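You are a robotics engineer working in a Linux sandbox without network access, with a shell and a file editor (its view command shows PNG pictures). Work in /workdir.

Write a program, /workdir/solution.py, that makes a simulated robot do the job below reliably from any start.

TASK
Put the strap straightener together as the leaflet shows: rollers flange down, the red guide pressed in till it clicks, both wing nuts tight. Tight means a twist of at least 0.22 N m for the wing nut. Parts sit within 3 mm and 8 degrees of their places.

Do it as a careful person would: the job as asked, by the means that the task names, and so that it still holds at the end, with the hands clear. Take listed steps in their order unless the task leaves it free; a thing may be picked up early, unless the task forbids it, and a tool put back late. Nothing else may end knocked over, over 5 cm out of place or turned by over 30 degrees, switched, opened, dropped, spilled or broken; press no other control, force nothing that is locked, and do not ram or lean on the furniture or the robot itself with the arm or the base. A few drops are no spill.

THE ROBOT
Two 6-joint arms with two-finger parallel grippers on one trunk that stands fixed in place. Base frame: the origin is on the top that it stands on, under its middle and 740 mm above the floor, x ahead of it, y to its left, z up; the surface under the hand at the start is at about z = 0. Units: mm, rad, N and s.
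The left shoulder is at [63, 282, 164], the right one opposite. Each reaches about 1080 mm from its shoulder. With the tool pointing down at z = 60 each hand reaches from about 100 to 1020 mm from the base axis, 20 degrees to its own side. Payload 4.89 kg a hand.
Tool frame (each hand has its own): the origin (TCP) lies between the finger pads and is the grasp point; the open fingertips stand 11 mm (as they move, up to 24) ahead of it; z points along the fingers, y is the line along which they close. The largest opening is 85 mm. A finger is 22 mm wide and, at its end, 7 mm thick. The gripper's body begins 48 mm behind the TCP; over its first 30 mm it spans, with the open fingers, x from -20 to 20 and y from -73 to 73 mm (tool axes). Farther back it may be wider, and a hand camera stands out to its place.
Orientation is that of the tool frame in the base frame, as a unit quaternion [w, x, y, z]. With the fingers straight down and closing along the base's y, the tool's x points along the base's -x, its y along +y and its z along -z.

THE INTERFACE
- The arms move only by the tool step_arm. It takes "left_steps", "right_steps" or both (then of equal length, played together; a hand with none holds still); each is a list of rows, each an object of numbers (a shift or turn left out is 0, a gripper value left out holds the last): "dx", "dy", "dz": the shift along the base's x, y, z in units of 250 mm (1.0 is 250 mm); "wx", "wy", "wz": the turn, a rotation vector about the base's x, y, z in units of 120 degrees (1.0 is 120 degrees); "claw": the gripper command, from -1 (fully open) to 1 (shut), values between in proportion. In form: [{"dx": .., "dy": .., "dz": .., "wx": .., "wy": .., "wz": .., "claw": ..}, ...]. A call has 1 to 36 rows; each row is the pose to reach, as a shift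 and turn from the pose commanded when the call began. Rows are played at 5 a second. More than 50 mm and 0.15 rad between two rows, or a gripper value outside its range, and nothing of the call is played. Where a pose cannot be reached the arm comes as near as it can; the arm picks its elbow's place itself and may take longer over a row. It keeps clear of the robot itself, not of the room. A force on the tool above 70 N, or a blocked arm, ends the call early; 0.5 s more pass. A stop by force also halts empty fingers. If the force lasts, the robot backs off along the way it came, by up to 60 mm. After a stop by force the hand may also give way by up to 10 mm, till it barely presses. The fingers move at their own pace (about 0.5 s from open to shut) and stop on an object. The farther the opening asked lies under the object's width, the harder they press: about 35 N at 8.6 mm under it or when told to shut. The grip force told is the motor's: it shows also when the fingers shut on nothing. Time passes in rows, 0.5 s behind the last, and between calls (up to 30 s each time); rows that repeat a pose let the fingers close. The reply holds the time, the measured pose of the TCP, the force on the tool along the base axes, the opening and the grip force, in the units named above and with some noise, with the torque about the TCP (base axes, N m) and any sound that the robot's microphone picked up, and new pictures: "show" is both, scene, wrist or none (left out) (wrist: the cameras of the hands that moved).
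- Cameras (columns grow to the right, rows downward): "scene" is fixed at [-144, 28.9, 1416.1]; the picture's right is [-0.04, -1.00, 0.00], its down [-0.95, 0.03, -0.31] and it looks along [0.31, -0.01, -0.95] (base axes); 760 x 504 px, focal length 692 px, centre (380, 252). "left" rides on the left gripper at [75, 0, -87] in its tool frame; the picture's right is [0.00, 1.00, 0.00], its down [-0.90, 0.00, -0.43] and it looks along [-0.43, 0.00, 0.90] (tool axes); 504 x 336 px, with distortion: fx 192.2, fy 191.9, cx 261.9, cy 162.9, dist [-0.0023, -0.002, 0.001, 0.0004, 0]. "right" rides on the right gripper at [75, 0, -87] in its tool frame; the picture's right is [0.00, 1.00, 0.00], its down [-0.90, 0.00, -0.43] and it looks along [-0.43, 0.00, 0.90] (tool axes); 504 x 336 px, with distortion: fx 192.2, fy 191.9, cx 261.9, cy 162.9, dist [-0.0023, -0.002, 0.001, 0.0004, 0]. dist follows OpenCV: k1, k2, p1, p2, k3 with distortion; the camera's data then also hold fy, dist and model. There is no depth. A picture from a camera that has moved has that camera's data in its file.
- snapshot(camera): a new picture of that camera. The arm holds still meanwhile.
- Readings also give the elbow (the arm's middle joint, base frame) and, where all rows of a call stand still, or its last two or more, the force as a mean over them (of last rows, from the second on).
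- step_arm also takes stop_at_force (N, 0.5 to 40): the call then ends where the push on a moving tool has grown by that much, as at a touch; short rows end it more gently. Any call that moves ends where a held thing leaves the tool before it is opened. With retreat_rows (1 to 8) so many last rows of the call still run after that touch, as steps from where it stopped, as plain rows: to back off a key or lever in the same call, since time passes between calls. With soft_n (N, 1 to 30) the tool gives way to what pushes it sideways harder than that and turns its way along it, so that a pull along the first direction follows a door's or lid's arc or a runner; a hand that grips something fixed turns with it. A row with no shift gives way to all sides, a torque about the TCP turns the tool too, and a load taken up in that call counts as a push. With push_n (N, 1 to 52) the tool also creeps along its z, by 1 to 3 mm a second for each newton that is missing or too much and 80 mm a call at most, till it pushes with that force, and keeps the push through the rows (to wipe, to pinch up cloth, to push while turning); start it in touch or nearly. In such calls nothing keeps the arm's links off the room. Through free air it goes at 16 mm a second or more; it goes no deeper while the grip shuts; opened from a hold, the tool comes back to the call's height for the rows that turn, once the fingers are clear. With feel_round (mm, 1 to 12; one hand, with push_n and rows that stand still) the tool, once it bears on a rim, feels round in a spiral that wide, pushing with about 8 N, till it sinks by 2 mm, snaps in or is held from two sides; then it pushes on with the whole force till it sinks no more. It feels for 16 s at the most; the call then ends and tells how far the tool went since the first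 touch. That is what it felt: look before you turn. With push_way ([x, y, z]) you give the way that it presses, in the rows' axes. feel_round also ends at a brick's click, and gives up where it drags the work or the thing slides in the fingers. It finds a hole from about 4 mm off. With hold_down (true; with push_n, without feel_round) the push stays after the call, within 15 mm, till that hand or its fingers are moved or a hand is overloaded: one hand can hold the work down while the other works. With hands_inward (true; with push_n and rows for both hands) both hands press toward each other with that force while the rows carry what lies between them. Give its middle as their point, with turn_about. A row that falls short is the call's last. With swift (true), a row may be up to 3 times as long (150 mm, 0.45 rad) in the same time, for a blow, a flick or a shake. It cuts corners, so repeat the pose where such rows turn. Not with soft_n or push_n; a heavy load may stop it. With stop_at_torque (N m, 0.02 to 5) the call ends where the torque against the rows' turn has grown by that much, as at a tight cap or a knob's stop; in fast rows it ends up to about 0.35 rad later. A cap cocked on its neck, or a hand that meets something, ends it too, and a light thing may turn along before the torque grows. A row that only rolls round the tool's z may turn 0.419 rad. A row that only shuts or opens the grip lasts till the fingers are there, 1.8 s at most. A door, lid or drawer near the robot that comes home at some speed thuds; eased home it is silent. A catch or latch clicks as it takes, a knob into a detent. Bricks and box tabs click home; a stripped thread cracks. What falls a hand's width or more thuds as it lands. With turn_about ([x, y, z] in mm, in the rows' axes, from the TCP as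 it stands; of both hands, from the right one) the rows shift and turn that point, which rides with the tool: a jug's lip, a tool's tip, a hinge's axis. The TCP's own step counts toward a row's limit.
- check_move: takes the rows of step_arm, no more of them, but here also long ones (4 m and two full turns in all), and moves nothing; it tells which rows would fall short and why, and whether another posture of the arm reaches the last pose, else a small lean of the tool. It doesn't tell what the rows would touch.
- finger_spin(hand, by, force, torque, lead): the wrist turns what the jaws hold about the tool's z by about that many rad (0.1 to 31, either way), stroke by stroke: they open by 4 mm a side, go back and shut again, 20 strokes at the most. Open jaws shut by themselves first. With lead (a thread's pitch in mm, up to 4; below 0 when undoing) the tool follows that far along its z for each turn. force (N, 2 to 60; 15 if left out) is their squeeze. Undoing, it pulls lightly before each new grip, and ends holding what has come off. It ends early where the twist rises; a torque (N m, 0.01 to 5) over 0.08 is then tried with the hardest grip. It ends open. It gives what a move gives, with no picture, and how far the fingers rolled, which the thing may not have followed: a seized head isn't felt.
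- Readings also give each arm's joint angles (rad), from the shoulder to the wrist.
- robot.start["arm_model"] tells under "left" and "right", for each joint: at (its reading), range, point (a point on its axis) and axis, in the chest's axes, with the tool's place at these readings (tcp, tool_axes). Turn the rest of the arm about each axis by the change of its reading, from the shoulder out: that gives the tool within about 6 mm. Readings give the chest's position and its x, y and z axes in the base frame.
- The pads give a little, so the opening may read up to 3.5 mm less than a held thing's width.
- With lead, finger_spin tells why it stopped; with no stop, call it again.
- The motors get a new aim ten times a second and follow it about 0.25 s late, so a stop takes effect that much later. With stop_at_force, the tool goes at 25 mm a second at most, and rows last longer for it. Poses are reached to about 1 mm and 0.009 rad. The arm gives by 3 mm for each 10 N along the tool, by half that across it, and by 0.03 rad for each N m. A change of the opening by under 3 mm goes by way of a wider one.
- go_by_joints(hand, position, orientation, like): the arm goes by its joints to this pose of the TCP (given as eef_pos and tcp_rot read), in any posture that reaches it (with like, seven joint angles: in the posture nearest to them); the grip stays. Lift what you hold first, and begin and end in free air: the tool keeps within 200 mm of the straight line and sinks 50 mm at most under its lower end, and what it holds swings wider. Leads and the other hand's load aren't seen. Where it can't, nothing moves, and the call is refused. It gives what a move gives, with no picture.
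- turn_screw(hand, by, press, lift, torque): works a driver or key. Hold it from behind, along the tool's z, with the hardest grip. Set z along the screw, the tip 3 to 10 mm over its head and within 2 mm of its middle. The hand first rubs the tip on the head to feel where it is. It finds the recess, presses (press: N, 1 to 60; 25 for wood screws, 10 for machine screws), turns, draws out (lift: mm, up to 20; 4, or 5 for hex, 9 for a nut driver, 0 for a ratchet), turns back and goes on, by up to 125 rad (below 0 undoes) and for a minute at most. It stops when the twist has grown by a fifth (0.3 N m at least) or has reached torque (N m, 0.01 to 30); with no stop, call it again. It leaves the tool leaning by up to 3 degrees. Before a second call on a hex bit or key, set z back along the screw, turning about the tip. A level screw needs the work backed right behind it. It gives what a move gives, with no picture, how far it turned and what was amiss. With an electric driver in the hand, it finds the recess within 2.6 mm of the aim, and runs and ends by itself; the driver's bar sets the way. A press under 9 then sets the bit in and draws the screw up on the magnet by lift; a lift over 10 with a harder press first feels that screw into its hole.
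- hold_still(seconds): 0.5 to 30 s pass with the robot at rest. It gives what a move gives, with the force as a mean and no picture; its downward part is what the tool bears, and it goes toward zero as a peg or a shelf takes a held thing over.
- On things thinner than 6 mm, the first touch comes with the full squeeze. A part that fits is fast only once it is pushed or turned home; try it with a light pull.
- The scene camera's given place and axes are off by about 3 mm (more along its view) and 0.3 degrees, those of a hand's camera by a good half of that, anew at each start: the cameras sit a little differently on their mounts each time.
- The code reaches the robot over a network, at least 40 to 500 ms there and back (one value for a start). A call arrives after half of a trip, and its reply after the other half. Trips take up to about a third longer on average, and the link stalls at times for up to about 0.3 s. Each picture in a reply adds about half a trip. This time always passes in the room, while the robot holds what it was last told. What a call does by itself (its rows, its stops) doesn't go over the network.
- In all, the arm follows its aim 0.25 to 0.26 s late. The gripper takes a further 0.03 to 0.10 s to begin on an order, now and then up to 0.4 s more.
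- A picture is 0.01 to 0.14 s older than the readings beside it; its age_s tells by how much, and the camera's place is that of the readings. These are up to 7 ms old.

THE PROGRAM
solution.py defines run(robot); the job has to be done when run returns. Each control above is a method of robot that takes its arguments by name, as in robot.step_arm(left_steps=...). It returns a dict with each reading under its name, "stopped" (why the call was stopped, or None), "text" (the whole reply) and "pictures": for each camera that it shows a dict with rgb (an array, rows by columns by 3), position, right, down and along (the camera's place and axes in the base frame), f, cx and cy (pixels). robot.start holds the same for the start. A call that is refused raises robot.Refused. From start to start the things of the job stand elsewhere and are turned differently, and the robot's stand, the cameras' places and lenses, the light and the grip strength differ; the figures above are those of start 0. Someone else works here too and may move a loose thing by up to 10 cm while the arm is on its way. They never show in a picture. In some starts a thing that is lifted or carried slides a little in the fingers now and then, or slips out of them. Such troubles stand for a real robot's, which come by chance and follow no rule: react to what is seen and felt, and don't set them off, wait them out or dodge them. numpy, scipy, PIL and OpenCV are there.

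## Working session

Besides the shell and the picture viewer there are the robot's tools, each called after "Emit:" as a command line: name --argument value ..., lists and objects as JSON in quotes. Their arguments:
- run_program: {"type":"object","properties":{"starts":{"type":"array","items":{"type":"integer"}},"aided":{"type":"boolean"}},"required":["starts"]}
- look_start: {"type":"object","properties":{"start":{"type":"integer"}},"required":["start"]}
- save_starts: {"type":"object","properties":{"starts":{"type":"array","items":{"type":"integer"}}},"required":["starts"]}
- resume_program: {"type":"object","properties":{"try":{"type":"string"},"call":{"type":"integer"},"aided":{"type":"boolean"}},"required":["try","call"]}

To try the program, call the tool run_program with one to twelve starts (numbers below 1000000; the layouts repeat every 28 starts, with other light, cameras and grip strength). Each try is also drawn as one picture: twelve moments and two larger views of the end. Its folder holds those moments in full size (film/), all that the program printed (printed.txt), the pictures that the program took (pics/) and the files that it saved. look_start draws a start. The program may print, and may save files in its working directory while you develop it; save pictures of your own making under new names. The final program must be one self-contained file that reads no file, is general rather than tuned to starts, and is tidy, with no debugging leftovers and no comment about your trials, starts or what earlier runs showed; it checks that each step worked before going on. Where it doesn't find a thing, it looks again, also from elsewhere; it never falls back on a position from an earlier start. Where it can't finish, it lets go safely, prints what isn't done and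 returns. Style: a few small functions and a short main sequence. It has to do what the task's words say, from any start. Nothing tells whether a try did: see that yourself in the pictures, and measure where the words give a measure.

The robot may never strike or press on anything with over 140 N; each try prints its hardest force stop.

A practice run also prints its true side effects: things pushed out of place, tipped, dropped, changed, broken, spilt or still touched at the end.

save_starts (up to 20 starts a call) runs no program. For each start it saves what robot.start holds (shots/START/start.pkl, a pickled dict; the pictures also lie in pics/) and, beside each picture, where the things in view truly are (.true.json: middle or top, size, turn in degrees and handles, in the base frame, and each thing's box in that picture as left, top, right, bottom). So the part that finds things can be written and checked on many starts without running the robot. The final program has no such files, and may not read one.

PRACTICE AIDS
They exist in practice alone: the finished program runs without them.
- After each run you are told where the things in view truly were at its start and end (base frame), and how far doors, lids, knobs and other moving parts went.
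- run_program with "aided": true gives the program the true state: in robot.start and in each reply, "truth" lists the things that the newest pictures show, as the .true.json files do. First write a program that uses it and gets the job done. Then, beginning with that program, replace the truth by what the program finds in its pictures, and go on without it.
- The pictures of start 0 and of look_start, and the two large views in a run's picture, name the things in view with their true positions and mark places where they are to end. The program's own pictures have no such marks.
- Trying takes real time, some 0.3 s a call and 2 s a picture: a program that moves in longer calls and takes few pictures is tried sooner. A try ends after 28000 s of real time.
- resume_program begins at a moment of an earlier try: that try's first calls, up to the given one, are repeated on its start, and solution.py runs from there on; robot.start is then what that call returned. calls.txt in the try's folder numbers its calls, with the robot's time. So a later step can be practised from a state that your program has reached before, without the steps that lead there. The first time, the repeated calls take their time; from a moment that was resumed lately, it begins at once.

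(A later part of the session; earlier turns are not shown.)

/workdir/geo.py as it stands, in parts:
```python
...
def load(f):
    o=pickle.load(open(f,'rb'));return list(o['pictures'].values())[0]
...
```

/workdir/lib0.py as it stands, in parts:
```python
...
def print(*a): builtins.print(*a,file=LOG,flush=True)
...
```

```bash
cd /workdir && for r in 025_start4 025_start7 025_start9; do echo == $r; grep -E "tighten|insert/press" runs/$r/log.txt | tail -52 | sed 's/stopped in row/row/; s/the commanded pose.*T \[/T [/; s/tighten\/roll\/step//; s/{.stop_at_torque.: 0.25}//' | grep -v twist | cut -c1-170 | head -34; done
```

```text
== 025_start4
 989.3 r insert/press/step {'push_n': 10, 'feel_round': 4} [270.6, -122.3, 82.2] w 15.2 F [0.3, 0.3, 0.9] row 4 (right hand): it sank and bears again, or is held from two
 992.4 r   [271.4, -122.4, 81.7] w 15.2 F [4.8, -1.1, -3.3]  T [0.05, -0.07, 0.01]
1000.3 r   [271.7, -122.5, 80.8] w 15.3 F [0.7, 0.5, -3.4]  T [0.0, -0.01, -0.03]
1008.6 r   [270.9, -122.5, 80.8] w 15.2 F [1.0, 1.0, 0.4]  T [0.02, -0.01, -0.06]
1015.9 r   [271.4, -122.7, 80.5] w 15.0 F [2.9, -0.2, 0.4]  T [0.04, 0.04, 0.07]
1022.3 r   [270.9, -122.3, 79.3] w 15.1 F [4.7, 0.0, 0.4]  T [-0.12, -0.03, 0.01]
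1029.5 r   [269.5, -121.9, 78.8] w 15.2 F [-2.6, 0.9, -0.6]  T [-0.08, 0.08, 0.0]
1037.1 r   [270.3, -122.3, 78.3] w 14.9 F [0.2, 0.0, 0.2]  T [-0.09, 0.0, -0.05]
1044.7 r   [269.6, -122.1, 77.0] w 15.2 F [-2.1, 2.0, 0.4]  T [-0.07, 0.1, 0.05]
1051.5 r   [269.7, -122.1, 77.6] w 15.3 F [-1.8, 4.9, 0.3]  T [-0.06, 0.07, 0.04]
1058.2 r   [270.1, -122.1, 76.7] w 15.3 F [-3.7, 1.6, 1.4]  T [-0.06, 0.03, 0.06]
1067.6 r   [270.0, -122.4, 74.9] w 14.9 F [-4.1, -0.2, 0.8]  T [0.07, 0.16, 0.02]
1077.5 r   [269.8, -122.5, 76.8] w 15.4 F [-3.6, -2.5, -0.1]  T [-0.02, 0.0, 0.12]
1083.3 r   [270.6, -123.1, 75.2] w 15.3 F [-1.0, -1.4, 1.4] row 6 (right hand): the torque grew by the amount asked;  T [0.04, -0.06, -0.14]
== 025_start7
 653.6 r insert/press/step {'push_n': 10, 'feel_round': 4} [288.9, 92.8, 80.9] w 15.1 F [0.1, -0.2, 1.0] row 4 (right hand): it sank and bears again, or is held from two 
 656.5 r   [290.0, 93.2, 80.4] w 15.1 F [5.6, 1.2, -0.4]  T [0.04, -0.13, 0.07]
 663.5 r   [290.6, 93.1, 80.4] w 15.2 F [6.4, 1.3, 0.4]  T [0.1, -0.15, 0.04]
 669.6 r   [289.4, 93.4, 78.8] w 15.1 F [2.0, -2.5, 0.7]  T [0.02, -0.07, 0.04]
 675.9 r   [289.9, 93.1, 78.8] w 15.0 F [2.7, 2.6, 0.7]  T [0.08, -0.08, 0.03]
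 682.6 r   [289.3, 93.2, 78.1] w 15.2 F [2.4, 2.9, 0.0]  T [0.01, -0.03, 0.02]
 689.3 r   [289.0, 92.8, 78.1] w 15.1 F [2.6, 1.8, -0.8]  T [-0.01, -0.09, 0.05]
 695.3 r   [288.2, 92.9, 76.1] w 15.1 F [-2.3, -2.5, 1.0]  T [-0.11, 0.06, 0.0]
 702.6 r   [289.0, 93.2, 76.7] w 15.2 F [0.6, 0.1, -3.0]  T [0.06, -0.03, -0.02]
 708.9 r   [288.8, 93.4, 76.5] w 15.1 F [-0.2, -1.1, -1.4]  T [0.05, -0.06, 0.04]
 715.6 r   [288.2, 93.4, 74.5] w 15.2 F [-0.9, -0.5, 2.8]  T [0.0, 0.01, -0.02]
 724.5 r   [288.8, 93.0, 74.2] w 15.0 F [-0.6, 0.8, 0.6]  T [0.01, -0.05, 0.0]
 733.4 r   [288.5, 93.3, 74.3] w 15.2 F [0.3, 0.4, 0.6]  T [-0.02, 0.03, 0.09]
 740.2 r   [288.8, 93.2, 74.6] w 16.0 F [-0.2, 0.2, 0.1] row 10 (right hand): the torque grew by the amount asked;  T [0.05, -0.01, -0.06]
 811.4 l insert/press/step {'push_n': 10, 'feel_round': 4} [293.8, -84.6, 79.2] w 15.0 F [-0.2, -0.8, 0.1] row 4 (left hand): it sank and bears again, or is held from two
 814.2 l   [294.2, -82.4, 78.5] w 15.0 F [2.2, 9.4, -1.5]  T [0.17, -0.09, 0.03]
 820.8 l   [294.4, -82.9, 78.5] w 15.2 F [-0.3, 6.0, 0.7]  T [0.11, -0.1, 0.04]
 827.5 l   [294.1, -83.6, 78.0] w 15.3 F [3.4, 2.2, 0.1]  T [0.06, -0.02, 0.02]
 833.5 l   [294.0, -84.3, 76.7] w 15.3 F [-0.5, -0.3, 0.0]  T [0.02, -0.04, 0.0]
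 839.8 l   [293.9, -83.6, 76.5] w 15.1 F [1.5, 5.5, -0.2]  T [0.06, -0.01, 0.05]
 846.5 l   [293.7, -84.0, 75.9] w 15.1 F [-1.5, 2.9, 0.6]  T [0.06, 0.0, 0.01]
 852.9 l   [293.7, -84.7, 75.0] w 15.2 F [0.7, 0.1, -0.3]  T [-0.03, -0.04, -0.03]
 859.0 l   [293.5, -84.9, 74.7] w 15.1 F [0.8, -2.6, -0.5]  T [-0.09, -0.02, -0.01]
 865.2 l   [293.1, -85.3, 73.6] w 15.3 F [-1.7, -1.9, 0.7]  T [-0.04, 0.04, 0.04]
 871.6 l   [293.5, -84.7, 73.3] w 15.2 F [-3.1, -1.9, -0.4]  T [-0.11, 0.0, 0.04]
 880.9 l   [293.5, -85.1, 72.8] w 15.0 F [-2.5, 3.7, -0.1]  T [0.06, -0.03, 0.05]
 890.1 l   [293.5, -84.9, 73.0] w 15.2 F [0.2, 1.4, -0.4]  T [-0.01, -0.07, 0.03]
 896.9 l   [293.6, -84.8, 73.2] w 16.0 F [0.4, 0.4, 0.2] row 11 (left hand): the torque grew by the amount asked;  T [-0.03, -0.03, -0.08]
== 025_start9
 909.5 r insert/press/step {'push_n': 10, 'feel_round': 4} [160.6, 50.4, 81.0] w 15.1 F [0.6, -0.5, 0.0] row 4 (right hand): it sank and bears again, or is held from two 
 912.6 r   [157.3, 49.8, 80.4] w 15.1 F [-5.6, -1.1, -1.2]  T [0.01, 0.12, 0.01]
 920.1 r   [158.4, 50.0, 80.4] w 15.3 F [-5.7, -1.4, 0.0]  T [0.06, 0.13, 0.05]
 926.9 r   [157.8, 49.8, 79.2] w 15.4 F [-10.2, 0.8, 2.7]  T [0.06, 0.18, 0.06]
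 934.5 r   [158.8, 49.7, 79.0] w 15.7 F [-6.4, 2.8, 0.8]  T [0.09, 0.12, 0.02]
 942.8 r   [160.2, 49.9, 77.6] w 15.1 F [1.1, -0.4, -2.9]  T [0.05, -0.05, -0.04]
 951.2 r   [160.5, 49.8, 77.7] w 15.2 F [-4.5, -0.7, 0.0]  T [-0.01, 0.04, 0.04]
 958.6 r   [160.8, 50.0, 77.2] w 15.1 F [-0.8, -2.6, 1.0]  T [-0.02, 0.02, 0.05]
 965.8 r   [160.5, 50.0, 76.5] w 15.2 F [3.9, -2.3, -0.6]  T [-0.06, -0.08, 0.02]
 973.0 r   [159.5, 49.8, 75.9] w 15.2 F [-1.7, -2.6, 0.3]  T [0.04, 0.05, 0.04]
 980.0 r   [159.9, 49.8, 74.8] w 15.3 F [0.7, 0.7, -0.6]  T [-0.02, -0.01, 0.03]
 989.8 r   [159.6, 49.9, 75.0] w 15.0 F [-3.1, -2.8, 0.6]  T [-0.09, 0.01, 0.06]
 999.4 r   [159.6, 50.0, 74.8] w 15.0 F [-4.5, -0.6, 0.7]  T [0.03, 0.13, 0.1]
1007.2 r   [159.7, 50.7, 74.4] w 16.1 F [-1.5, 0.5, 1.0] row 10 (right hand): the torque grew by the amount asked;  T [0.0, -0.02, -0.14]
1101.2 l insert/press/step {'push_n': 10, 'feel_round': 4} [178.6, -124.7, 80.8] w 15.3 F [-1.0, 0.3, 1.4] row 4 (left hand): it sank and bears again, or is held from two
1104.4 l   [178.7, -124.4, 80.1] w 15.3 F [-2.2, -2.1, 0.5]  T [-0.13, 0.11, -0.01]
1111.4 l   [178.2, -124.9, 80.1] w 15.2 F [-2.4, -3.0, 0.1]  T [-0.12, 0.12, -0.02]
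1118.2 l   [178.5, -124.6, 79.4] w 14.9 F [0.3, 0.0, 0.9]  T [-0.01, 0.02, 0.02]
1125.2 l   [179.0, -124.7, 77.8] w 15.1 F [-2.1, 2.4, -0.9]  T [-0.02, 0.01, 0.03]
1132.0 l   [178.8, -124.3, 78.7] w 15.2 F [0.0, 0.9, 0.0]  T [-0.01, 0.0, 0.01]
1139.0 l   [178.7, -124.2, 77.2] w 15.2 F [3.7, 0.8, -0.3]  T [0.09, -0.16, 0.02]
1146.6 l   [178.5, -124.6, 76.7] w 15.4 F [0.2, -0.2, 1.1]  T [0.06, 0.07, 0.01]
1153.7 l   [178.7, -124.1, 75.8] w 15.3 F [-0.7, 0.4, 0.0]  T [0.04, 0.01, 0.01]
1160.5 l   [178.7, -124.6, 76.3] w 15.3 F [0.4, 0.2, -0.5]  T [0.08, 0.01, -0.02]
1167.3 l   [179.1, -123.8, 74.7] w 15.3 F [3.3, 5.8, 0.6]  T [0.17, -0.03, 0.02]
1177.4 l   [178.8, -124.5, 74.4] w 15.2 F [3.4, -2.2, 0.3]  T [-0.02, 0.02, 0.0]
1187.1 l   [178.6, -124.8, 74.8] w 15.2 F [-2.6, -2.3, -1.0]  T [-0.02, 0.03, 0.1]
1194.5 l   [178.9, -124.5, 74.5] w 16.1 F [-0.6, 0.3, -0.2] row 11 (left hand): the torque grew by the amount asked;  T [-0.01, 0.0, -0.16]
```

```bash
cd /workdir && ls -la runs/025_*/data.pkl | cut -c24-; awk '$1>120 && $1<410' runs/025_start0/log.txt | grep -v "PIC.*look_round" | sed 's/stopped in row/row/; s/the commanded pose.*T \[/T [/' | cut -c1-330 | head -70
```

```text
t 37325546 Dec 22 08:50 runs/025_start0/data.pkl
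t 19127294 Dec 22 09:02 runs/025_start1/data.pkl
t 19824222 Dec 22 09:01 runs/025_start13/data.pkl
t 14234670 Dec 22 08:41 runs/025_start15/data.pkl
t 18030020 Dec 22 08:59 runs/025_start2/data.pkl
t 18472717 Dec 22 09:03 runs/025_start4/data.pkl
t 21736119 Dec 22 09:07 runs/025_start5/data.pkl
t 16879237 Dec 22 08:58 runs/025_start6/data.pkl
t 17312151 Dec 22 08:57 runs/025_start7/data.pkl
t 18042319 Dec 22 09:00 runs/025_start8/data.pkl
t 19640796 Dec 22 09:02 runs/025_start9/data.pkl
 120.4 l insert/press/step {'push_n': 10, 'feel_round': 4} [278.4, -13.9, 57.7] w 7.7 F [-0.4, -0.1, 0.6] row 4 (left hand): it sank and bears again, or is held from two sides;  the left tool went since the first touch: [-0.6, 2.1, -10.9] T [0.04, 0.03, 0.04]
 123.0 PIC 18 look [278.7, -11.6, 126.2, -92.8, 0.2]
 123.0 TRACK True 0.82 [250.8, -42.7, 0.0, -92.9, 0.0]
 123.0 PLAN axl(198,200,28 y-62 t0 s0) 0.83 left seat [200.6, 196.1, 53.8, -61.7, -11.2] [253.0, -46.9, 55.8, -62.9, -11.2] w 8 crowd 1 checks 4
 127.7 PIC 19 pick_up/refind/look [208.3, 182.3, 121.9, -61.8, -11.3]
 127.7 PLAN axl(198,201,28 y-44 t0 s0) 0.76 left seat [200.2, 197.0, 53.8, -59.4, -11.2] [253.0, -46.9, 55.8, -62.9, -11.2] w 8 crowd 2 checks 3
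 130.8 PIC 20 pick_up/look [202.4, 192.6, 81.8, -59.3, -11.2]
 130.8 FINE axl(197,202,28 y-44 t0 s0) 0.70 [-0.36  0.48  0.  ]
 136.8 l pick_up/grip/step {} [200.3, 197.9, 54.5] w 7.8 F [0.0, 0.6, 0.1]  T [-0.03, 0.01, 0.02]
 141.2 PIC 21 insert/look [251.7, -48.3, 125.0, -63.1, -11.3] ('axle', [1.5, -0.0, -26.2], 0)
 141.2 TRACK True 0.79 [250.2, -42.7, 0.0, -92.9, 0.0]
 143.3 l insert/settle/go/step {} [254.3, -45.2, 80.4] w 0.0 F [0.2, -0.1, -0.1] row 7 (left hand): the held thing left the tool;  T [0.0, 0.02, 0.05]
 143.3 TROUBLE insert/settle/go row 7 (left hand): the held thing left the tool; the commanded pose is now the measured one
 154.6 THINGS cov(368,-47,17 y-88 t0 s0) 0.75 whi(410,146,10 y-156 t0 s0) 0.72 whi(551,156,10 y-160 t0 s0) 0.72 whi(118,26,10 y-165 t0 s0) 0.68 gui(438,-67,16 y22 t0 s0) 0.63 axl(252,-23,22 y-94 t90 s0) 0.65 spa(148,-156,11 y145 t0 s0) 0.62 axl(223,-143,28 y151 t0 s0) 0.47 axl(474,79,4 y-86 t90 s0) 0.36 axl(197,260,28 y-179 t0 s
 154.6 TRACK True 0.76 [250.4, -42.7, 0.0, -92.9, 0.0]
 154.6 PLAN axl(252,-23,22 y-94 t90 s0) 0.65 left seat [253.7, -1.2, 44.8, -93.6, 33.8] [249.2, -65.5, 51.6, -92.9, -56.2] w 8 crowd 45 checks 8
 165.4 PIC 26 pick_up/refind/look [255.7, 37.3, 105.7, -93.6, 33.7]
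 165.4 TROUBLE pick_up/refind the part is not where it was seen
 176.5 THINGS cov(368,-48,17 y-88 t0 s0) 0.72 whi(550,157,10 y-160 t0 s0) 0.73 whi(118,26,10 y-165 t0 s0) 0.68 whi(409,146,10 y-156 t0 s0) 0.71 axl(252,-22,22 y-94 t90 s0) 0.71 gui(438,-67,16 y25 t0 s0) 0.62 spa(148,-157,11 y-109 t0 s0) 0.63 ora(147,-239,10 y170 t0 s0) 0.70 spa(89,-219,11 y176 t0 s0) 0.62 win(229,-255,10 y-58 t0
 176.5 TRACK True 0.77 [250.5, -42.7, 0.0, -92.9, 0.0]
 176.5 PLAN axl(197,230,28 y-18 t0 s0) 0.79 left seat [198.9, 226.1, 53.8, -62.8, -11.2] [252.6, -46.9, 55.8, -62.9, -11.2] w 8 crowd 2 checks 7
 187.4 PIC 31 pick_up/refind/look [203.1, 213.2, 121.9, -62.5, -11.7]
 187.4 PLAN axl(197,231,28 y-18 t0 s0) 0.78 left seat [199.1, 227.2, 53.8, -62.8, -11.2] [252.6, -46.9, 55.8, -62.9, -11.2] w 8 crowd 1 checks 3
 190.6 PIC 32 pick_up/look [203.4, 221.1, 79.8, -63.0, -11.1]
 190.6 FINE axl(197,232,28 y-18 t0 s0) 0.71 [0.09 0.44 0.  ]
 196.7 l pick_up/grip/step {} [199.1, 228.3, 53.9] w 8.0 F [0.1, -0.5, 0.0]  T [-0.01, 0.02, 0.01]
 201.1 PIC 33 insert/look [254.9, -42.8, 124.5, -62.6, -11.3] ('axle', [2.2, 0.5, -25.6], 0)
 201.1 TRACK True 0.76 [250.3, -42.6, 0.0, -92.9, 0.0]
 209.4 l insert/press/step {'push_n': 10, 'feel_round': 4} [253.2, -51.5, 67.0] w 8.0 F [-0.7, -1.0, 2.3] row 4 (left hand): it sank and bears again, or is held from two sides;  the left tool went since the first touch: [0.2, -3.3, -5.7] T [-0.01, 0.01, 0.01]
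 211.0 PIC 34 insert/look [254.0, -52.0, 125.7, -62.8, -11.0] ('axle', [2.7, 0.0, -25.7], 1)
 211.0 TRACK True 0.78 [250.3, -42.7, 0.0, -92.9, 0.0]
 221.1 l insert/press/step {'push_n': 10, 'feel_round': 5} [251.7, -50.8, 67.3] w 8.0 F [0.6, -1.2, 0.5] row 4 (left hand): it sank and bears again, or is held from two sides;  the left tool went since the first touch: [-0.3, -5.0, -7.2] T [-0.02, 0.01, 0.03]
 222.7 PIC 35 insert/look [252.9, -51.3, 123.8, -62.8, -10.5] ('axle', [2.3, 0.3, -25.8], 2)
 222.7 TRACK True 0.76 [250.1, -42.7, 0.0, -92.9, 0.0]
 230.8 l insert/press/step {'push_n': 10, 'feel_round': 6} [253.7, -50.6, 67.1] w 8.0 F [-0.6, -0.8, 0.7] row 4 (left hand): it sank and bears again, or is held from two sides;  the left tool went since the first touch: [0.3, -3.5, -6.6] T [-0.05, -0.02, 0.0]
 232.4 TROUBLE insert the part does not go in
 238.8 l set_down/go/step {'stop_at_force': 3} [199.4, 227.2, 54.0] w 8.0 F [-0.3, -0.4, 0.9] row 6 (left hand): the force on the tool changed by as much as was asked; T [0.0, -0.01, -0.02]
 250.1 THINGS cov(368,-47,17 y-88 t0 s0) 0.76 whi(551,156,10 y-159 t0 s0) 0.72 whi(118,26,10 y167 t0 s0) 0.69 whi(410,146,10 y-156 t0 s0) 0.71 gui(438,-66,16 y21 t0 s0) 0.63 axl(254,-25,22 y-102 t90 s0) 0.65 spa(148,-156,11 y-109 t0 s0) 0.61 axl(197,260,28 y-179 t0 s0) 0.79 axl(197,230,28 y-65 t0 s0) 0.73 axl(499,379,22 y-84 t90
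 250.1 TRACK True 0.76 [250.5, -42.6, 0.0, -92.8, 0.0]
 250.1 PLAN axl(197,230,28 y-65 t0 s0) 0.73 left seat [199.2, 225.9, 53.8, -65.0, -11.2] [252.6, -46.9, 55.8, -62.8, -11.2] w 8 crowd 0 checks 9
 260.1 PIC 40 pick_up/refind/look [202.1, 212.4, 121.0, -64.8, -11.4]
 260.1 PLAN axl(197,230,28 y-66 t0 s0) 0.73 left seat [199.2, 225.9, 53.8, -65.5, -11.2] [252.6, -46.9, 55.8, -62.8, -11.2] w 8 crowd 0 checks 3
 263.4 PIC 41 pick_up/look [201.9, 221.5, 79.3, -65.7, -11.3]
 263.4 FINE axl(198,230,28 y-66 t0 s0) 0.67 [0.33 0.12 0.  ]
 269.3 l pick_up/grip/step {} [200.1, 226.1, 55.7] w 7.7 F [0.4, 0.0, 0.3]  T [0.03, 0.02, -0.01]
 273.7 PIC 42 insert/look [254.2, -48.6, 126.1, -63.2, -11.3] ('axle', [1.6, 0.6, -27.3], 0)
 273.7 TRACK True 0.75 [250.4, -42.8, 0.0, -92.9, 0.0]
 283.0 l insert/press/step {'push_n': 10, 'feel_round': 4} [252.3, -51.9, 68.8] w 7.6 F [0.6, -0.4, 0.5] row 4 (left hand): it sank and bears again, or is held from two sides;  the left tool went since the first touch: [0.0, -4.2, -6.7] T [-0.04, -0.03, -0.03]
 284.7 PIC 43 insert/look [253.9, -52.3, 124.7, -63.1, -9.9] ('axle', [2.3, 0.2, -27.7], 1)
 284.7 TRACK True 0.79 [250.3, -42.7, 0.0, -92.9, 0.0]
 295.0 l insert/press/step {'push_n': 10, 'feel_round': 5} [251.6, -51.7, 68.8] w 7.6 F [-0.1, -0.4, 1.6] row 4 (left hand): it sank and bears again, or is held from two sides;  the left tool went since the first touch: [-1.6, -4.6, -7.0] T [0.01, 0.0, -0.01]
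 296.6 PIC 44 insert/look [250.9, -52.3, 124.3, -62.8, -9.5] ('axle', [2.3, 0.3, -28.3], 1)
 296.6 TRACK True 0.77 [250.3, -42.7, 0.0, -93.0, 0.0]
 308.5 l insert/press/step {'push_n': 10, 'feel_round': 6} [255.8, -49.5, 68.6] w 7.6 F [-0.8, 0.6, 0.9] row 4 (left hand): it sank and bears again, or is held from two sides;  the left tool went since the first touch: [2.9, -2.0, -6.8] T [0.01, 0.03, 0.0]
 310.2 TROUBLE insert the part does not go in
 316.2 l set_down/go/step {'stop_at_force': 3} [198.7, 226.9, 55.7] w 7.6 F [0.7, 0.5, 1.2] row 5 (left hand): the force on the tool changed by as much as was asked; T [0.01, 0.02, 0.0]
 327.5 THINGS cov(368,-47,17 y-88 t0 s0) 0.76 whi(118,26,10 y167 t0 s0) 0.69 whi(551,156,10 y-154 t0 s0) 0.72 whi(410,146,10 y-156 t0 s0) 0.71 gui(438,-66,16 y20 t0 s0) 0.64 axl(260,-26,22 y-124 t90 s0) 0.64 spa(148,-156,11 y-145 t0 s0) 0.61 axl(196,261,28 y-162 t0 s0) 0.82 axl(197,231,28 y-21 t0 s0) 0.78 axl(499,379,22 y-85 t90
 327.5 TRACK True 0.78 [250.7, -42.7, 0.0, -93.0, 0.0]
 327.5 PLAN axl(197,231,28 y-21 t0 s0) 0.78 left seat [198.5, 226.9, 53.8, -66.2, -11.2] [250.4, -47.5, 55.8, -93.0, -11.2] w 8 crowd 0 checks 9
 336.6 PIC 49 pick_up/refind/look [205.1, 212.8, 123.1, -66.2, -11.1]
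 336.6 PLAN axl(197,231,28 y-170 t0 s0) 0.81 left seat [198.8, 226.7, 53.8, -65.4, -11.2] [250.4, -47.5, 55.8, -93.0, -11.2] w 8 crowd 0 checks 3
 339.8 PIC 50 pick_up/look [201.8, 223.9, 80.3, -65.3, -11.2]
 339.8 FINE axl(197,231,28 y-170 t0 s0) 0.66 [-0.01  0.14  0.  ]
 345.8 l pick_up/grip/step {} [199.0, 227.2, 53.5] w 7.8 F [0.7, 0.3, 0.2]  T [0.0, 0.03, 0.0]
 350.1 PIC 51 insert/look [246.9, -50.5, 124.6, -92.8, -11.5] ('axle', [2.1, -0.1, -27.7], 0)
 350.1 TRACK True 0.76 [250.6, -42.9, 0.0, -92.9, 0.0]
 365.4 l insert/press/step {'push_n': 10, 'feel_round': 4} [250.9, -45.7, 57.1] w 7.8 F [-0.6, 1.5, 0.5] row 4 (left hand): it sank and bears again, or is held from two sides;  the left tool went since the first touch: [-0.5, 3.7, -16.0] T [-0.02, 0.05, 0.02]
 368.0 PIC 52 look [249.3, -45.6, 124.4, -93.1, -11.7]
 368.0 TRACK True 0.79 [250.5, -42.8, 0.0, -92.9, 0.0]
 368.0 PLAN axl(196,260,28 y-162 t0 s0) 0.82 left seat [199.1, 256.0, 53.8, -57.0, -11.2] [279.3, -75.6, 55.8, -47.9, -11.2] w 8 crowd 0 checks 4
```

```bash
cd /workdir && awk '$1>330' runs/025_start15/log.txt | sed 's/stopped in row/row/; s/the commanded pose.*T \[/T [/' | cut -c1-300 | head -60
```

```text
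 330.4 l insert/press/step {'push_n': 10, 'feel_round': 4} [282.6, 596.0, 48.5] w 30.4 F [0.6, 0.4, 1.6] row 4 (left hand): it sank and bears again, or is held from two sides;  the left tool went since the first touch: [-1.2, -0.6, 0.1] T [-0.01, 0.03, 0.01]
 333.5 PIC 45 look [282.5, 595.4, 125.2, -26.6, -22.5]
 333.5 TRACK True 0.86 [250.1, 571.2, 0.0, -87.7, 0.0]
 333.5 PLAN whi(184,849,10 y-7 t0 s0) 0.68 left seat [187.2, 852.2, 31.0, 53.0, -11.2] [252.3, 575.2, 49.0, 62.3, -11.2] w 32 crowd 1 checks 4
 339.6 PIC 46 pick_up/refind/look [194.8, 862.8, 100.1, 53.2, -11.2]
 339.6 PLAN whi(182,849,10 y-7 t0 s0) 0.74 left seat [184.8, 852.6, 31.0, 53.0, -11.2] [252.3, 575.2, 49.0, 62.3, -11.2] w 32 crowd 1 checks 3
 342.6 PIC 47 pick_up/look [187.8, 858.2, 56.6, 53.2, -11.2]
 342.6 FINE whi(181,849,10 y-7 t0 s0) 0.75 [-0.76  0.23  0.  ]
 349.3 l pick_up/grip/step {} [184.3, 852.6, 30.7] w 31.8 F [0.6, 0.0, 0.3]  T [0.0, 0.04, -0.01]
 354.0 PIC 48 insert/look [251.4, 576.8, 124.2, 62.4, -11.3] ('roller', [0.0, -0.5, -20.6], 0)
 354.0 TRACK True 0.87 [250.2, 570.8, 0.0, -87.7, 0.0]
 368.5 l insert/press/step {'push_n': 10, 'feel_round': 4} [252.0, 573.5, 49.3] w 31.8 F [-0.4, 1.5, 0.1] row 4 (left hand): it sank and bears again, or is held from two sides;  the left tool went since the first touch: [-0.4, -1.5, 0.4] T [0.03, 0.03, -0.03]
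 371.3 PIC 49 look [252.6, 572.9, 126.0, 62.6, -10.2]
 371.3 TRACK True 0.88 [250.2, 570.8, 0.0, -87.7, 0.0]
 389.0 PLAN ora(10,299,10 y-177 t0 s0) 0.76 right seat [14.3, 286.2, 30.6, 107.8, 33.8] [282.2, 531.5, 48.6, 107.3, 33.8] w 32 crowd 82 checks 18
 389.0 CALIB right 0 [0. 0. 0.] [250.2, 570.8, 0.0, -87.7, 0.0]
 397.2 PIC 50 pick_up/refind/look [27.3, 249.6, 87.7, 107.8, 33.9]
 397.2 PLAN ora(13,300,10 y-177 t0 s0) 0.78 right seat [21.7, 286.3, 29.4, 122.8, 45.0] [287.2, 529.9, 47.4, 122.3, 45.0] w 32 crowd 14 checks 14
 402.4 r pick_up/approach/travel/go/step {} [32.9, 270.2, 52.1] w 46.2 F [0.8, 0.4, 0.3]  the right forearm leant on something, up to 32 N T [0.0, 0.0, 0.0]
 402.4 PIC 51 pick_up/look [32.9, 270.2, 52.1, 122.9, 45.2]
 402.4 FINE ora(12,300,10 y-177 t0 s0) 0.44 [-0.26  0.2   0.  ]
 404.6 r pick_up/settle/go/step {} [31.7, 271.9, 51.3] w 46.2 F [-0.4, 0.9, 0.0]  the right forearm leant on something, up to 67 N T [-0.01, 0.01, -0.01]
 405.7 r pick_up/settle/go/step {} [31.7, 272.1, 51.2] w 46.2 F [-1.1, 0.4, -1.0] row 3 (right hand): the arm was blocked (forearm on something outside);  the right forearm leant on something, up to 77 N T [0.0, 0.0, -0.02]
 405.7 TROUBLE pick_up/settle/go row 3 (right hand): the arm was blocked (forearm on something outside); the commanded pose is now the measured one
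 409.4 PIC 52 look_round/scan/looks/look [32.4, 271.0, 199.2, 122.8, 45.0]
 409.4 THINGS ora(13,300,10 y124 t0 s0) 0.78 win(182,611,10 y274 t0 s0) 0.44 cov(393,493,17 y-87 t0 s0) 0.73 gui(270,241,16 y-0 t0 s0) 0.77 cov(751,812,17 y90 t0 s0) 0.50 whi(629,640,17 y191 t96 s0) 0.53 win(252,328,10 y35 t0 s0) 0.47 cov(571,619,3 y-175 t0 s0) 0.38 whi(147,932,10 y147 t0 s0) 0.70 s
 409.4 TRACK True 0.88 [250.2, 570.8, 0.0, -87.7, 0.0]
 409.4 PLAN ora(13,300,10 y124 t0 s0) 0.78 right seat [26.1, 289.0, 29.4, 139.3, 45.0] [287.2, 529.9, 47.4, 122.3, 45.0] w 32 crowd 25 checks 11
 413.6 PIC 53 pick_up/refind/look [64.0, 255.5, 77.3, 139.6, 45.3]
 413.6 PLAN ora(13,300,10 y45 t0 s0) 0.52 right seat [21.2, 285.6, 29.4, 119.6, 45.0] [287.2, 529.9, 47.4, 122.3, 45.0] w 32 crowd 23 checks 3
 419.0 r pick_up/approach/travel/go/step {} [31.5, 272.0, 58.3] w 45.8 F [0.4, 0.2, -0.4] row 14 (right hand): the arm was blocked (forearm on something outside);  the right forearm leant on something, up to 64 N T [0.0, 0.02, 0.0]
 419.0 TROUBLE pick_up/approach/travel/go row 14 (right hand): the arm was blocked (forearm on something outside); the commanded pose is now the measured one
 420.0 r let_go/grip/step {} [31.8, 272.5, 58.8] w 51.4 F [0.0, -0.1, -0.2]  the right forearm leant on something, up to 17 N T [-0.03, 0.01, 0.0]
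 421.6 r let_go/rise/go/step {} [32.4, 270.2, 123.0] w 51.4 F [-0.1, 0.6, 1.1]  the right forearm leant on something, up to 17 N T [0.0, -0.01, 0.01]
 422.9 PIC 54 look_round/scan/looks/look [31.7, 271.3, 200.7, 119.4, 45.4]
 422.9 THINGS ora(13,300,10 y45 t0 s0) 0.80 win(182,613,10 y269 t0 s0) 0.45 cov(393,493,17 y-87 t0 s0) 0.73 gui(270,241,16 y-0 t0 s0) 0.77 cov(751,812,17 y90 t0 s0) 0.50 whi(629,640,17 y191 t96 s0) 0.53 win(252,328,10 y35 t0 s0) 0.47 cov(571,619,3 y-175 t0 s0) 0.38 whi(147,932,10 y147 t0 s0) 0.70 sp
 422.9 TRACK True 0.46 [254.0, 574.9, 0.0, -87.3, 0.0]
 422.9 PLAN ora(13,300,10 y45 t0 s0) 0.80 right seat [21.4, 285.5, 29.4, 119.6, 45.0] [291.2, 534.2, 47.4, 122.7, 45.0] w 32 crowd 23 checks 11
 427.3 PIC 55 pick_up/refind/look [46.7, 242.0, 79.2, 119.6, 44.8]
 427.3 PLAN ora(13,301,10 y18 t0 s0) 0.46 right seat [22.0, 286.9, 29.4, 123.5, 45.0] [291.2, 534.2, 47.4, 122.7, 45.0] w 32 crowd 26 checks 5
 430.5 PIC 56 pick_up/look [32.3, 271.4, 48.3, 123.6, 44.8]
 430.5 FINE ora(12,301,10 y18 t0 s0) 0.44 [-0.76 -0.21  0.  ]
 432.8 r pick_up/settle/go/step {} [31.6, 270.9, 48.8] w 46.1 F [0.4, -0.6, -0.1]  the right forearm leant on something, up to 8 N T [0.03, 0.03, 0.02]
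 434.0 r pick_up/go/step {'stop_at_force': 8} [31.1, 279.6, 50.8] w 46.1 F [0.3, -0.6, 0.9] row 3 (right hand): the arm was blocked (forearm on something outside);  the right forearm leant on something, up to 73 N T [-0.02, -0.02, -0.01]
 434.0 TROUBLE pick_up/go row 3 (right hand): the arm was blocked (forearm on something outside); the commanded pose is now the measured one
 434.8 r let_go/grip/step {} [31.1, 279.6, 49.4] w 51.0 F [-0.1, 0.1, 0.3]  the right forearm leant on something, up to 18 N T [0.01, 0.01, -0.01]
 437.7 PIC 57 look_round/scan/looks/look [29.6, 277.3, 200.0, 123.5, 45.5]
 437.7 THINGS ora(13,300,10 y125 t0 s0) 0.79 win(183,613,10 y273 t0 s0) 0.51 cov(393,493,17 y-87 t0 s0) 0.73 gui(270,241,16 y-0 t0 s0) 0.77 cov(751,812,17 y90 t0 s0) 0.50 whi(629,640,17 y191 t96 s0) 0.53 win(252,328,10 y35 t0 s0) 0.47 cov(571,619,3 y-175 t0 s0) 0.38 whi(147,932,10 y147 t0 s0) 0.70 s
 437.7 TRACK True 0.6 [254.5, 575.0, 0.0, -87.3, 0.0]
 441.8 PIC 58 pick_up/find/sweep/scan/looks/look [290.6, 170.7, 220.5, 90.0, 0.2]
 444.3 PIC 59 pick_up/find/sweep/scan/looks/look [288.1, 338.7, 216.9, 90.0, 0.2]
 444.3 THINGS cov(396,494,17 y-88 t0 s0) 0.77 win(255,326,10 y214 t0 s0) 0.69 spa(381,288,11 y-80 t0 s0) 0.68 spa(438,338,11 y17 t0 s0) 0.68 ora(12,298,10 y125 t0 s0) 0.62 gui(272,245,16 y181 t0 s0) 0.60 cov(598,251,17 y5 t0 s0) 0.46 spa(430,17,11 y3 t0 s0) 0.35 win(183,613,10 y273 t0 s0) 0.51 cov(7
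 449.7 PIC 60 pick_up/find/comb/scan/looks/look [123.0, 188.8, 221.9, 71.4, 0.0]
 454.1 PIC 61 pick_up/find/comb/scan/looks/look [298.2, 385.3, 221.9, 64.6, -0.1]
 456.6 PIC 62 pick_up/find/comb/scan/looks/look [298.8, 190.8, 219.4, 56.5, -0.3]
 456.6 THINGS cov(395,492,17 y273 t0 s0) 0.75 ora(12,297,10 y-49 t0 s0) 0.73 win(255,326,10 y34 t0 s0) 0.71 spa(381,287,11 y51 t0 s0) 0.66 spa(437,337,11 y48 t0 s0) 0.65 gui(272,244,16 y176 t0 s0) 0.61 win(447,-88,8 y26 t90 s0) 0.45 cov(598,251,17 y5 t0 s0) 0.46 spa(430,17,11 y3 t0 s0) 0.35 win(183,
 474.1 PLAN ora(12,297,10 y-49 t0 s0) 0.73 left seat [18.9, 282.5, 29.4, -63.8, -45.0] [291.8, 534.3, 47.4, -57.3, -45.0] w 32 crowd 12 checks 43
 479.8 PIC 63 pick_up/refind/look [41.1, 238.3, 76.9, -63.7, -45.0]
 479.8 PLAN ora(11,299,10 y-49 t0 s0) 0.82 left seat [18.4, 284.6, 29.4, -63.8, -45.0] [291.8, 534.3, 47.4, -57.3, -45.0] w 32 crowd 13 checks 8
 483.5 PIC 64 pick_up/look [25.7, 267.0, 48.8, -63.9, -45.2]
```

View /workdir/runs/025_start15/film.png

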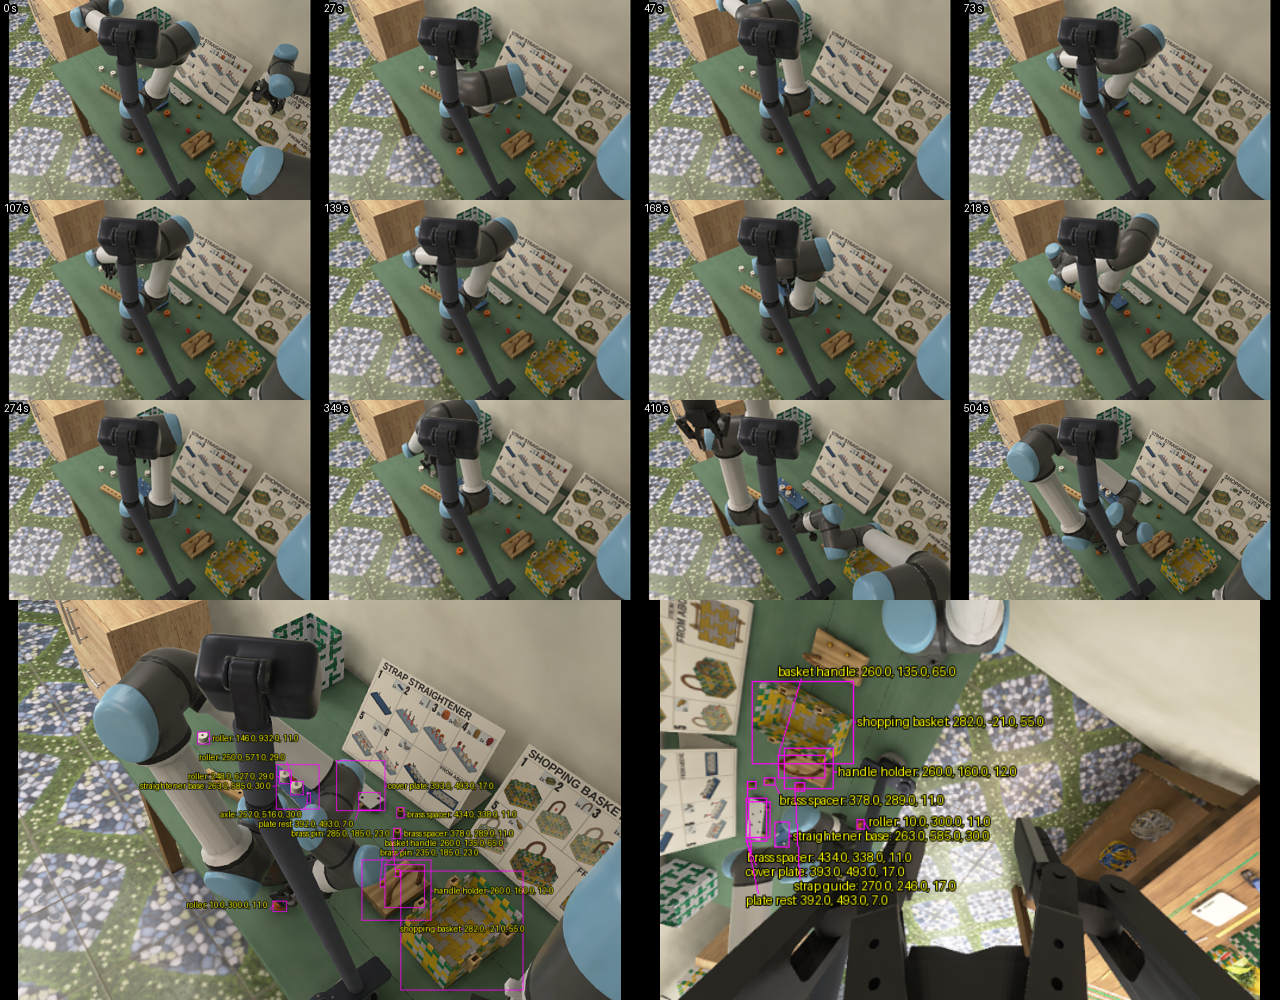

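```bash
cd /workdir && ls shots | head -40 | tr '\n' ' '; ls shots/0 shots/0/pics; cat t23.py | head -60; grep -E "PLAN ora|TROUBLE" runs/020_start15/log.txt | cut -c1-220 | head
```

```text
0 1 10 11 12 13 14 15 16 17 18 19 2 20 21 22 23 24 25 26 27 3 4 5 6 7 8 9 shots/0:
pics
start.pkl

shots/0/pics:
000_left.json
000_left.png
000_left.true.json
000_right.json
000_right.png
000_right.true.json
000_scene.json
000_scene.png
000_scene.true.json
from off import *
from t19 import clearance
import sys
def bench_at(r,n=None):
    D=ds.load(r);n=n or next(i for i,d in enumerate(D) if 'pick_up/refind' in d['tag']);m=D[n]['mount']
    S=[dict(d,mount=m) if d['hand']==D[n]['hand'] else d for d in D[:n] if 'looks' in d['tag'] and 'calibrate' not in d['tag']]
    b=Bench(FakeRobot(D[n]['reply']));b.base=Thing(BASE,D[n]['base']);b.overviews=[mkview(d) for d in S]
    for s,f in zip(b.seats,D[n]['filled']): s.filled=f
    b.update([v for v in b.overviews if v.arm.pose[2]<300][-5:])
    obs={t['name']+str(round(t['centre'][1],-2)):t for d in D for t in d['truth'] if t['name'] in('leaflet','woven hamper','shopping basket','basket handle')}
    return b,list(obs.values()),D
if __name__=='__main__':
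    b,obs,D=bench_at('023_start13');print([(t['name'],t['centre']) for t in obs])
    t=min(b.things,key=lambda t:np.linalg.norm(t.pose[:2]-[446,52]))
    for spin,w in NUT.grips.items():
        for k in (0,1):
            p=hand_on(t,t.pose[3]-spin+k*np.pi,0,0,w);print(w,np.degrees(wrap(p[3])).round(),b.crowding([p],w+14,t,True).round(),b.crowding([p],w+14,t,False).round(),clearance(obs,to_world(p,hand_points(w+14))))
    i=next(i for i,d in enumerate(D) if abs(d['clock']-693.6)<.1);v=mkview(D[i]);f=fit(t,[v]);print(f.score,f.pose)
    cv2.imwrite('v/a.png',np.hstack([overlay(v,[f],2),overlay(b.overviews[1],[],2)]))
 203.6 TROUBLE pick_up/refind the part is not where it was seen
 215.4 TROUBLE pick_up/refind the part is not where it was seen
 305.4 TROUBLE pick_up/refind the part is not where it was seen
 345.8 PLAN ora(260,406,10 y48 t0 s0) 0.79 left seat [264.5, 405.8, 31.1, 2.6, -11.2] [281.1, 598.9, 49.1, -12.9, -11.2] w 31 crowd 3 checks 4
 352.2 PLAN ora(257,405,10 y-7 t180 s0) 0.76 left RELAY [270.1, 394.8, 29.5, -36.5, -45.0] [304.8, 785.2, 34.4, 30.0, 40.4] w 31 crowd 0 checks 3
 386.4 PLAN ora(316,794,16 y33 t95 s0) 0.70 left RELAY [301.9, 784.4, 35.6, 32.6, 33.8] [290.0, 814.5, 26.1, 90.0, -60.8] w 31 crowd 0 checks 10
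 397.3 TROUBLE pick_up/refind the part is not where it was seen
 411.4 PLAN ora(316,793,16 y32 t95 s0) 0.74 left RELAY [301.4, 784.2, 35.6, 31.6, 33.8] [307.8, 783.5, 26.1, 330.0, -60.8] w 31 crowd 0 checks 19
 424.4 TROUBLE pick_up/refind the part is not where it was seen
 438.1 PLAN ora(12,298,10 y-133 t0 s0) 0.78 left seat [12.4, 284.5, 30.7, -87.6, -33.8] [289.5, 596.9, 48.7, -12.9, -33.8] w 31 crowd 15 checks 14
```

```bash
cd /workdir && cat t20.py | head -50; cat t22.py | head -40; ls /tmp/surv.pkl; ls runs | cut -c1-3 | uniq -c | tr '\n' ' '; du -sh runs
```

```text
import t19,off,sys,pickle
from off import *
from t19 import clearance,bench_of,SV
def guard(opening,m,hs):
    P=hand_points(opening);P=P[(P[:,2]>0)&(P[:,2]<=100)];r=np.linalg.norm(P[:,:2],axis=1,keepdims=True);k=np.clip(P[:,2:]/48,0,1)
    P[:,:2]*=1+m*k/r
    return np.vstack([P+k*[0,0,h] for h in hs])
def make(m,hs,w,foot):
    def crowding(self,poses,opening,part,above):
        hand=hand_points(opening);points=np.array([to_world(p,hand) for p in poses])
        others=[t for t in self.things if t is not part]+[self.base,Thing(FEET,np.zeros(5))]+self.mounted()
        gaps=np.array([gap(t,points) for t in others]);nearest=np.vstack([gaps.min(-1),(points[...,2]+4-.12*hand[:,2]).min(-1)])
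        c=0.6*(np.maximum(0,7-nearest)**2).sum(0)+100*(nearest<-2.5).any(0)
        if above: return c
        G=guard(opening,m,hs);Q=np.array([to_world(p,G) for p in poses]);seen=lambda Q:np.any([v.sees_through(Q) for v in self.overviews],axis=0)
        un=~seen(Q)
        if foot: un&=~(seen(Q*[1,1,.6])&seen(Q*[1,1,.3]))
        un&=Q[...,2]>45
        return c+w*un.sum(1)
    return crowding
B={r:bench_of(r) for r in SV}
for r,(b,obs) in B.items():
    if not any(t['name']=='woven hamper' for t in obs): pass
for cfg in eval(sys.argv[1]):
    if cfg: Bench.crowding=make(*cfg)
    out=[];fal=[];base=[]
    for r,(b,obs) in B.items():
        if not obs: continue
        for t in b.things:
            if t.score<.5: continue
            near=clearance(obs,t.pose[None,:3]+[0,0,80])[0]
            if near>90 and not (t.kind is SPACER and t.upright): continue
            seat=next(s for s in b.seats if s.kind is t.kind);opts=list(moves(b,t,seat))
            for A in b.arms:
                rk=ranked(A,opts)[:10]
                if not rk: continue
                g=min(clearance(obs,to_world(np.array(m.pick),hand_points(m.width+14)))[0] for _,m in rk)
                real=t.upright and t.score>.58
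                (base if near>90 else out if real else fal).append((round(g),round(rk[0][1].crowding),round(rk[0][0]),r[2:]+t.kind.name[:3]))
    print(cfg,'\n real',sorted(out)[:5],'max cost',max(o[2] for o in out),'\n false crowd',sorted(o[1] for o in fal),'\n base crowd',np.percentile([o[1] for o in base],[50,90,100]))
from off import *
from t19 import clearance,bench_of,SV
for r in SV:
    b,obs=bench_of(r);out=[]
    for t in b.things:
        if b.doubt(t)>600: continue
        seat=next(s for s in b.seats if s.kind is t.kind);o=list(moves(b,t,seat));c=min([(k[0][0],k[0][1].crowding) for A in b.arms if (k:=ranked(A,o))] or [(999,999)])
        if c[0]>22 or b.doubt(t)>480: out.append('%s(%.0f,%.0f) d%.0f c%.0f/%.0f'%(t.kind.name[:3],*t.pose[:2],b.doubt(t),*c))
    print(r,' | '.join(out))
      1 002       1 004       1 005       1 006       1 007       1 008       1 009       1 010       1 011       1 012       1 013       4 014       1 015       1 016       1 017       4 018      12 019       4 020       1 021       2 022       3 023       1 024      12 025 703M	runsls: cannot access '/tmp/surv.pkl': No such file or directory
```

```bash
cd /workdir && cat > t24.py <<'E'
import json,pickle,numpy as np
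for s in range(28):
    T={}
    for c in ('scene','left','right'):
        j=json.load(open(f'shots/{s}/pics/000_{c}.true.json'))
        if s==0 and c=='scene': print(str(j)[:400])
        for t in (j if isinstance(j,list) else j.get('things',[])):
            c_=t.get('centre') or t.get('middle'); T[(t['name'],round(c_[0]),round(c_[1]))]=c_
    st=pickle.load(open(f'shots/{s}/start.pkl','rb'))
    feet=[np.array(st['arm_model'][h]['point'][0][:2]) for h in ('left','right')]
    b=[k for k in T if 'straightener base' in k[0]]
    parts=[k for k in T if k[0] in ('roller','axle','brass spacer','wing nut','strap guide','cover plate')]
    near=[(k[0][:5],k[1],k[2]) for k in parts if k[1]<70]
    print(s,b[0][1:] if b else None,[f.round().tolist() for f in feet],len(parts),near)
E
python3 t24.py; awk '$1>425' runs/020_start15/log.txt | cut -c1-200 | head -12
```

```text
{'time_s': 0.0, 'things': [{'name': 'straightener base', 'centre': [264.0, -31.0, 30.0], 'size': [255.0, 80.0, 60.0], 'yaw': -93.0, 'tilt': 0, 'foot_top_z': [0.0, 60.0], 'box': [345, 256, 467, 296]}, {'name': 'axle', 'centre': [197.0, 259.0, 28.0], 'size': [8.0, 8.0, 46.0], 'yaw': -89.0, 'tilt': 0, 'foot_top_z': [5.0, 51.0], 'box': [263, 305, 270, 313]}, {'name': 'roller', 'centre': [117.0, 26.0, 
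0 (264, -31) [[60.0, 420.0], [60.0, -420.0]] 13 []
1 (185, -58) [[60.0, 420.0], [60.0, -420.0]] 15 []
2 (270, -37) [[60.0, 420.0], [60.0, -420.0]] 10 [('rolle', 18, -237)]
3 (251, -34) [[60.0, 420.0], [60.0, -420.0]] 15 [('rolle', 34, -82), ('rolle', 51, 104), ('wing ', -12, -219)]
4 (264, -20) [[60.0, 420.0], [60.0, -420.0]] 13 []
5 (255, -3) [[60.0, 420.0], [60.0, -420.0]] 12 [('rolle', 56, -87), ('axle', 68, 166)]
6 (262, -38) [[60.0, 420.0], [60.0, -420.0]] 15 []
7 (273, 17) [[60.0, 420.0], [60.0, -420.0]] 10 []
8 (261, -48) [[60.0, 420.0], [60.0, -420.0]] 15 [('rolle', 68, 245), ('brass', 52, -72)]
9 (150, -27) [[60.0, 420.0], [60.0, -420.0]] 15 [('wing ', 36, -157)]
10 (260, -28) [[60.0, 420.0], [60.0, -420.0]] 8 []
11 (199, -84) [[60.0, 420.0], [60.0, -420.0]] 9 [('brass', 44, -145)]
12 (277, -17) [[60.0, 420.0], [60.0, -420.0]] 11 [('strap', 43, -231)]
13 (263, -65) [[60.0, 420.0], [60.0, -420.0]] 15 [('rolle', 25, 182)]
14 (262, 28) [[60.0, 420.0], [60.0, -420.0]] 11 [('brass', -2, -294)]
15 (263, 585) [[60.0, 420.0], [60.0, -420.0]] 15 [('rolle', 10, 299)]
16 (271, -100) [[60.0, 420.0], [60.0, -420.0]] 11 []
17 (256, -16) [[60.0, 420.0], [60.0, -420.0]] 10 []
18 (248, 11) [[60.0, 420.0], [60.0, -420.0]] 14 [('rolle', 62, -119)]
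19 (255, 51) [[60.0, 420.0], [60.0, -420.0]] 15 [('wing ', 51, -197)]
20 (244, -19) [[60.0, 420.0], [60.0, -420.0]] 14 []
21 (255, -35) [[60.0, 420.0], [60.0, -420.0]] 10 []
22 (244, 37) [[60.0, 420.0], [60.0, -420.0]] 15 [('axle', 57, 276), ('axle', 68, 248)]
23 (247, -27) [[60.0, 420.0], [60.0, -420.0]] 15 []
24 (273, -48) [[60.0, 420.0], [60.0, -420.0]] 11 [('rolle', 13, -112)]
25 (236, -18) [[60.0, 420.0], [60.0, -420.0]] 11 []
26 (249, -32) [[60.0, 420.0], [60.0, -420.0]] 15 []
27 (174, -4) [[60.0, 420.0], [60.0, -420.0]] 14 []
 428.4 PIC 65 look_round/scan/looks/look [269.1, 762.4, 199.2, 31.3, 33.7]
 433.5 PIC 66 look_round/scan/looks/look [262.2, 685.3, 201.4, -89.7, -0.0]
 435.8 PIC 67 look_round/scan/looks/look [334.5, 584.0, 201.5, -90.2, -0.1]
 438.1 PIC 68 look_round/scan/looks/look [263.7, 482.7, 197.9, -90.2, 0.2]
 438.1 THINGS ora(316,793,16 y32 t95 s0) 0.75 cov(393,493,17 y-87 t0 s0) 0.67 whi(148,931,10 y-21 t0 s0) 0.66 gui(270,239,16 y2 t0 s0) 0.81 whi(184,849,10 y-47 t0 s0) 0.66 win(181,613,10 y273 t0 s0) 0
 438.1 TRACK True 0.84 [250.8, 570.8, 0.0, -87.9, 0.0]
 438.1 PLAN ora(12,298,10 y-133 t0 s0) 0.78 left seat [12.4, 284.5, 30.7, -87.6, -33.8] [289.5, 596.9, 48.7, -12.9, -33.8] w 31 crowd 15 checks 14
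 450.2 PIC 69 pick_up/refind/look [14.3, 246.9, 89.9, -87.5, -33.9]
 450.2 PLAN ora(11,299,10 y-97 t0 s0) 0.75 left seat [9.6, 286.0, 30.7, -97.3, -33.8] [289.5, 596.9, 48.7, -12.9, -33.8] w 31 crowd 16 checks 12
 454.3 PIC 70 pick_up/look [7.7, 271.0, 51.7, -97.2, -33.7]
 454.3 FINE ora(11,299,10 y-97 t0 s0) 0.64 [-0.12 -0.08  0.  ]
 460.9 l pick_up/grip/step {} [9.2, 286.5, 32.0] w 30.3 F [-0.5, 0.0, 2.9]  T [0.11, -0.06, 0.0]
```

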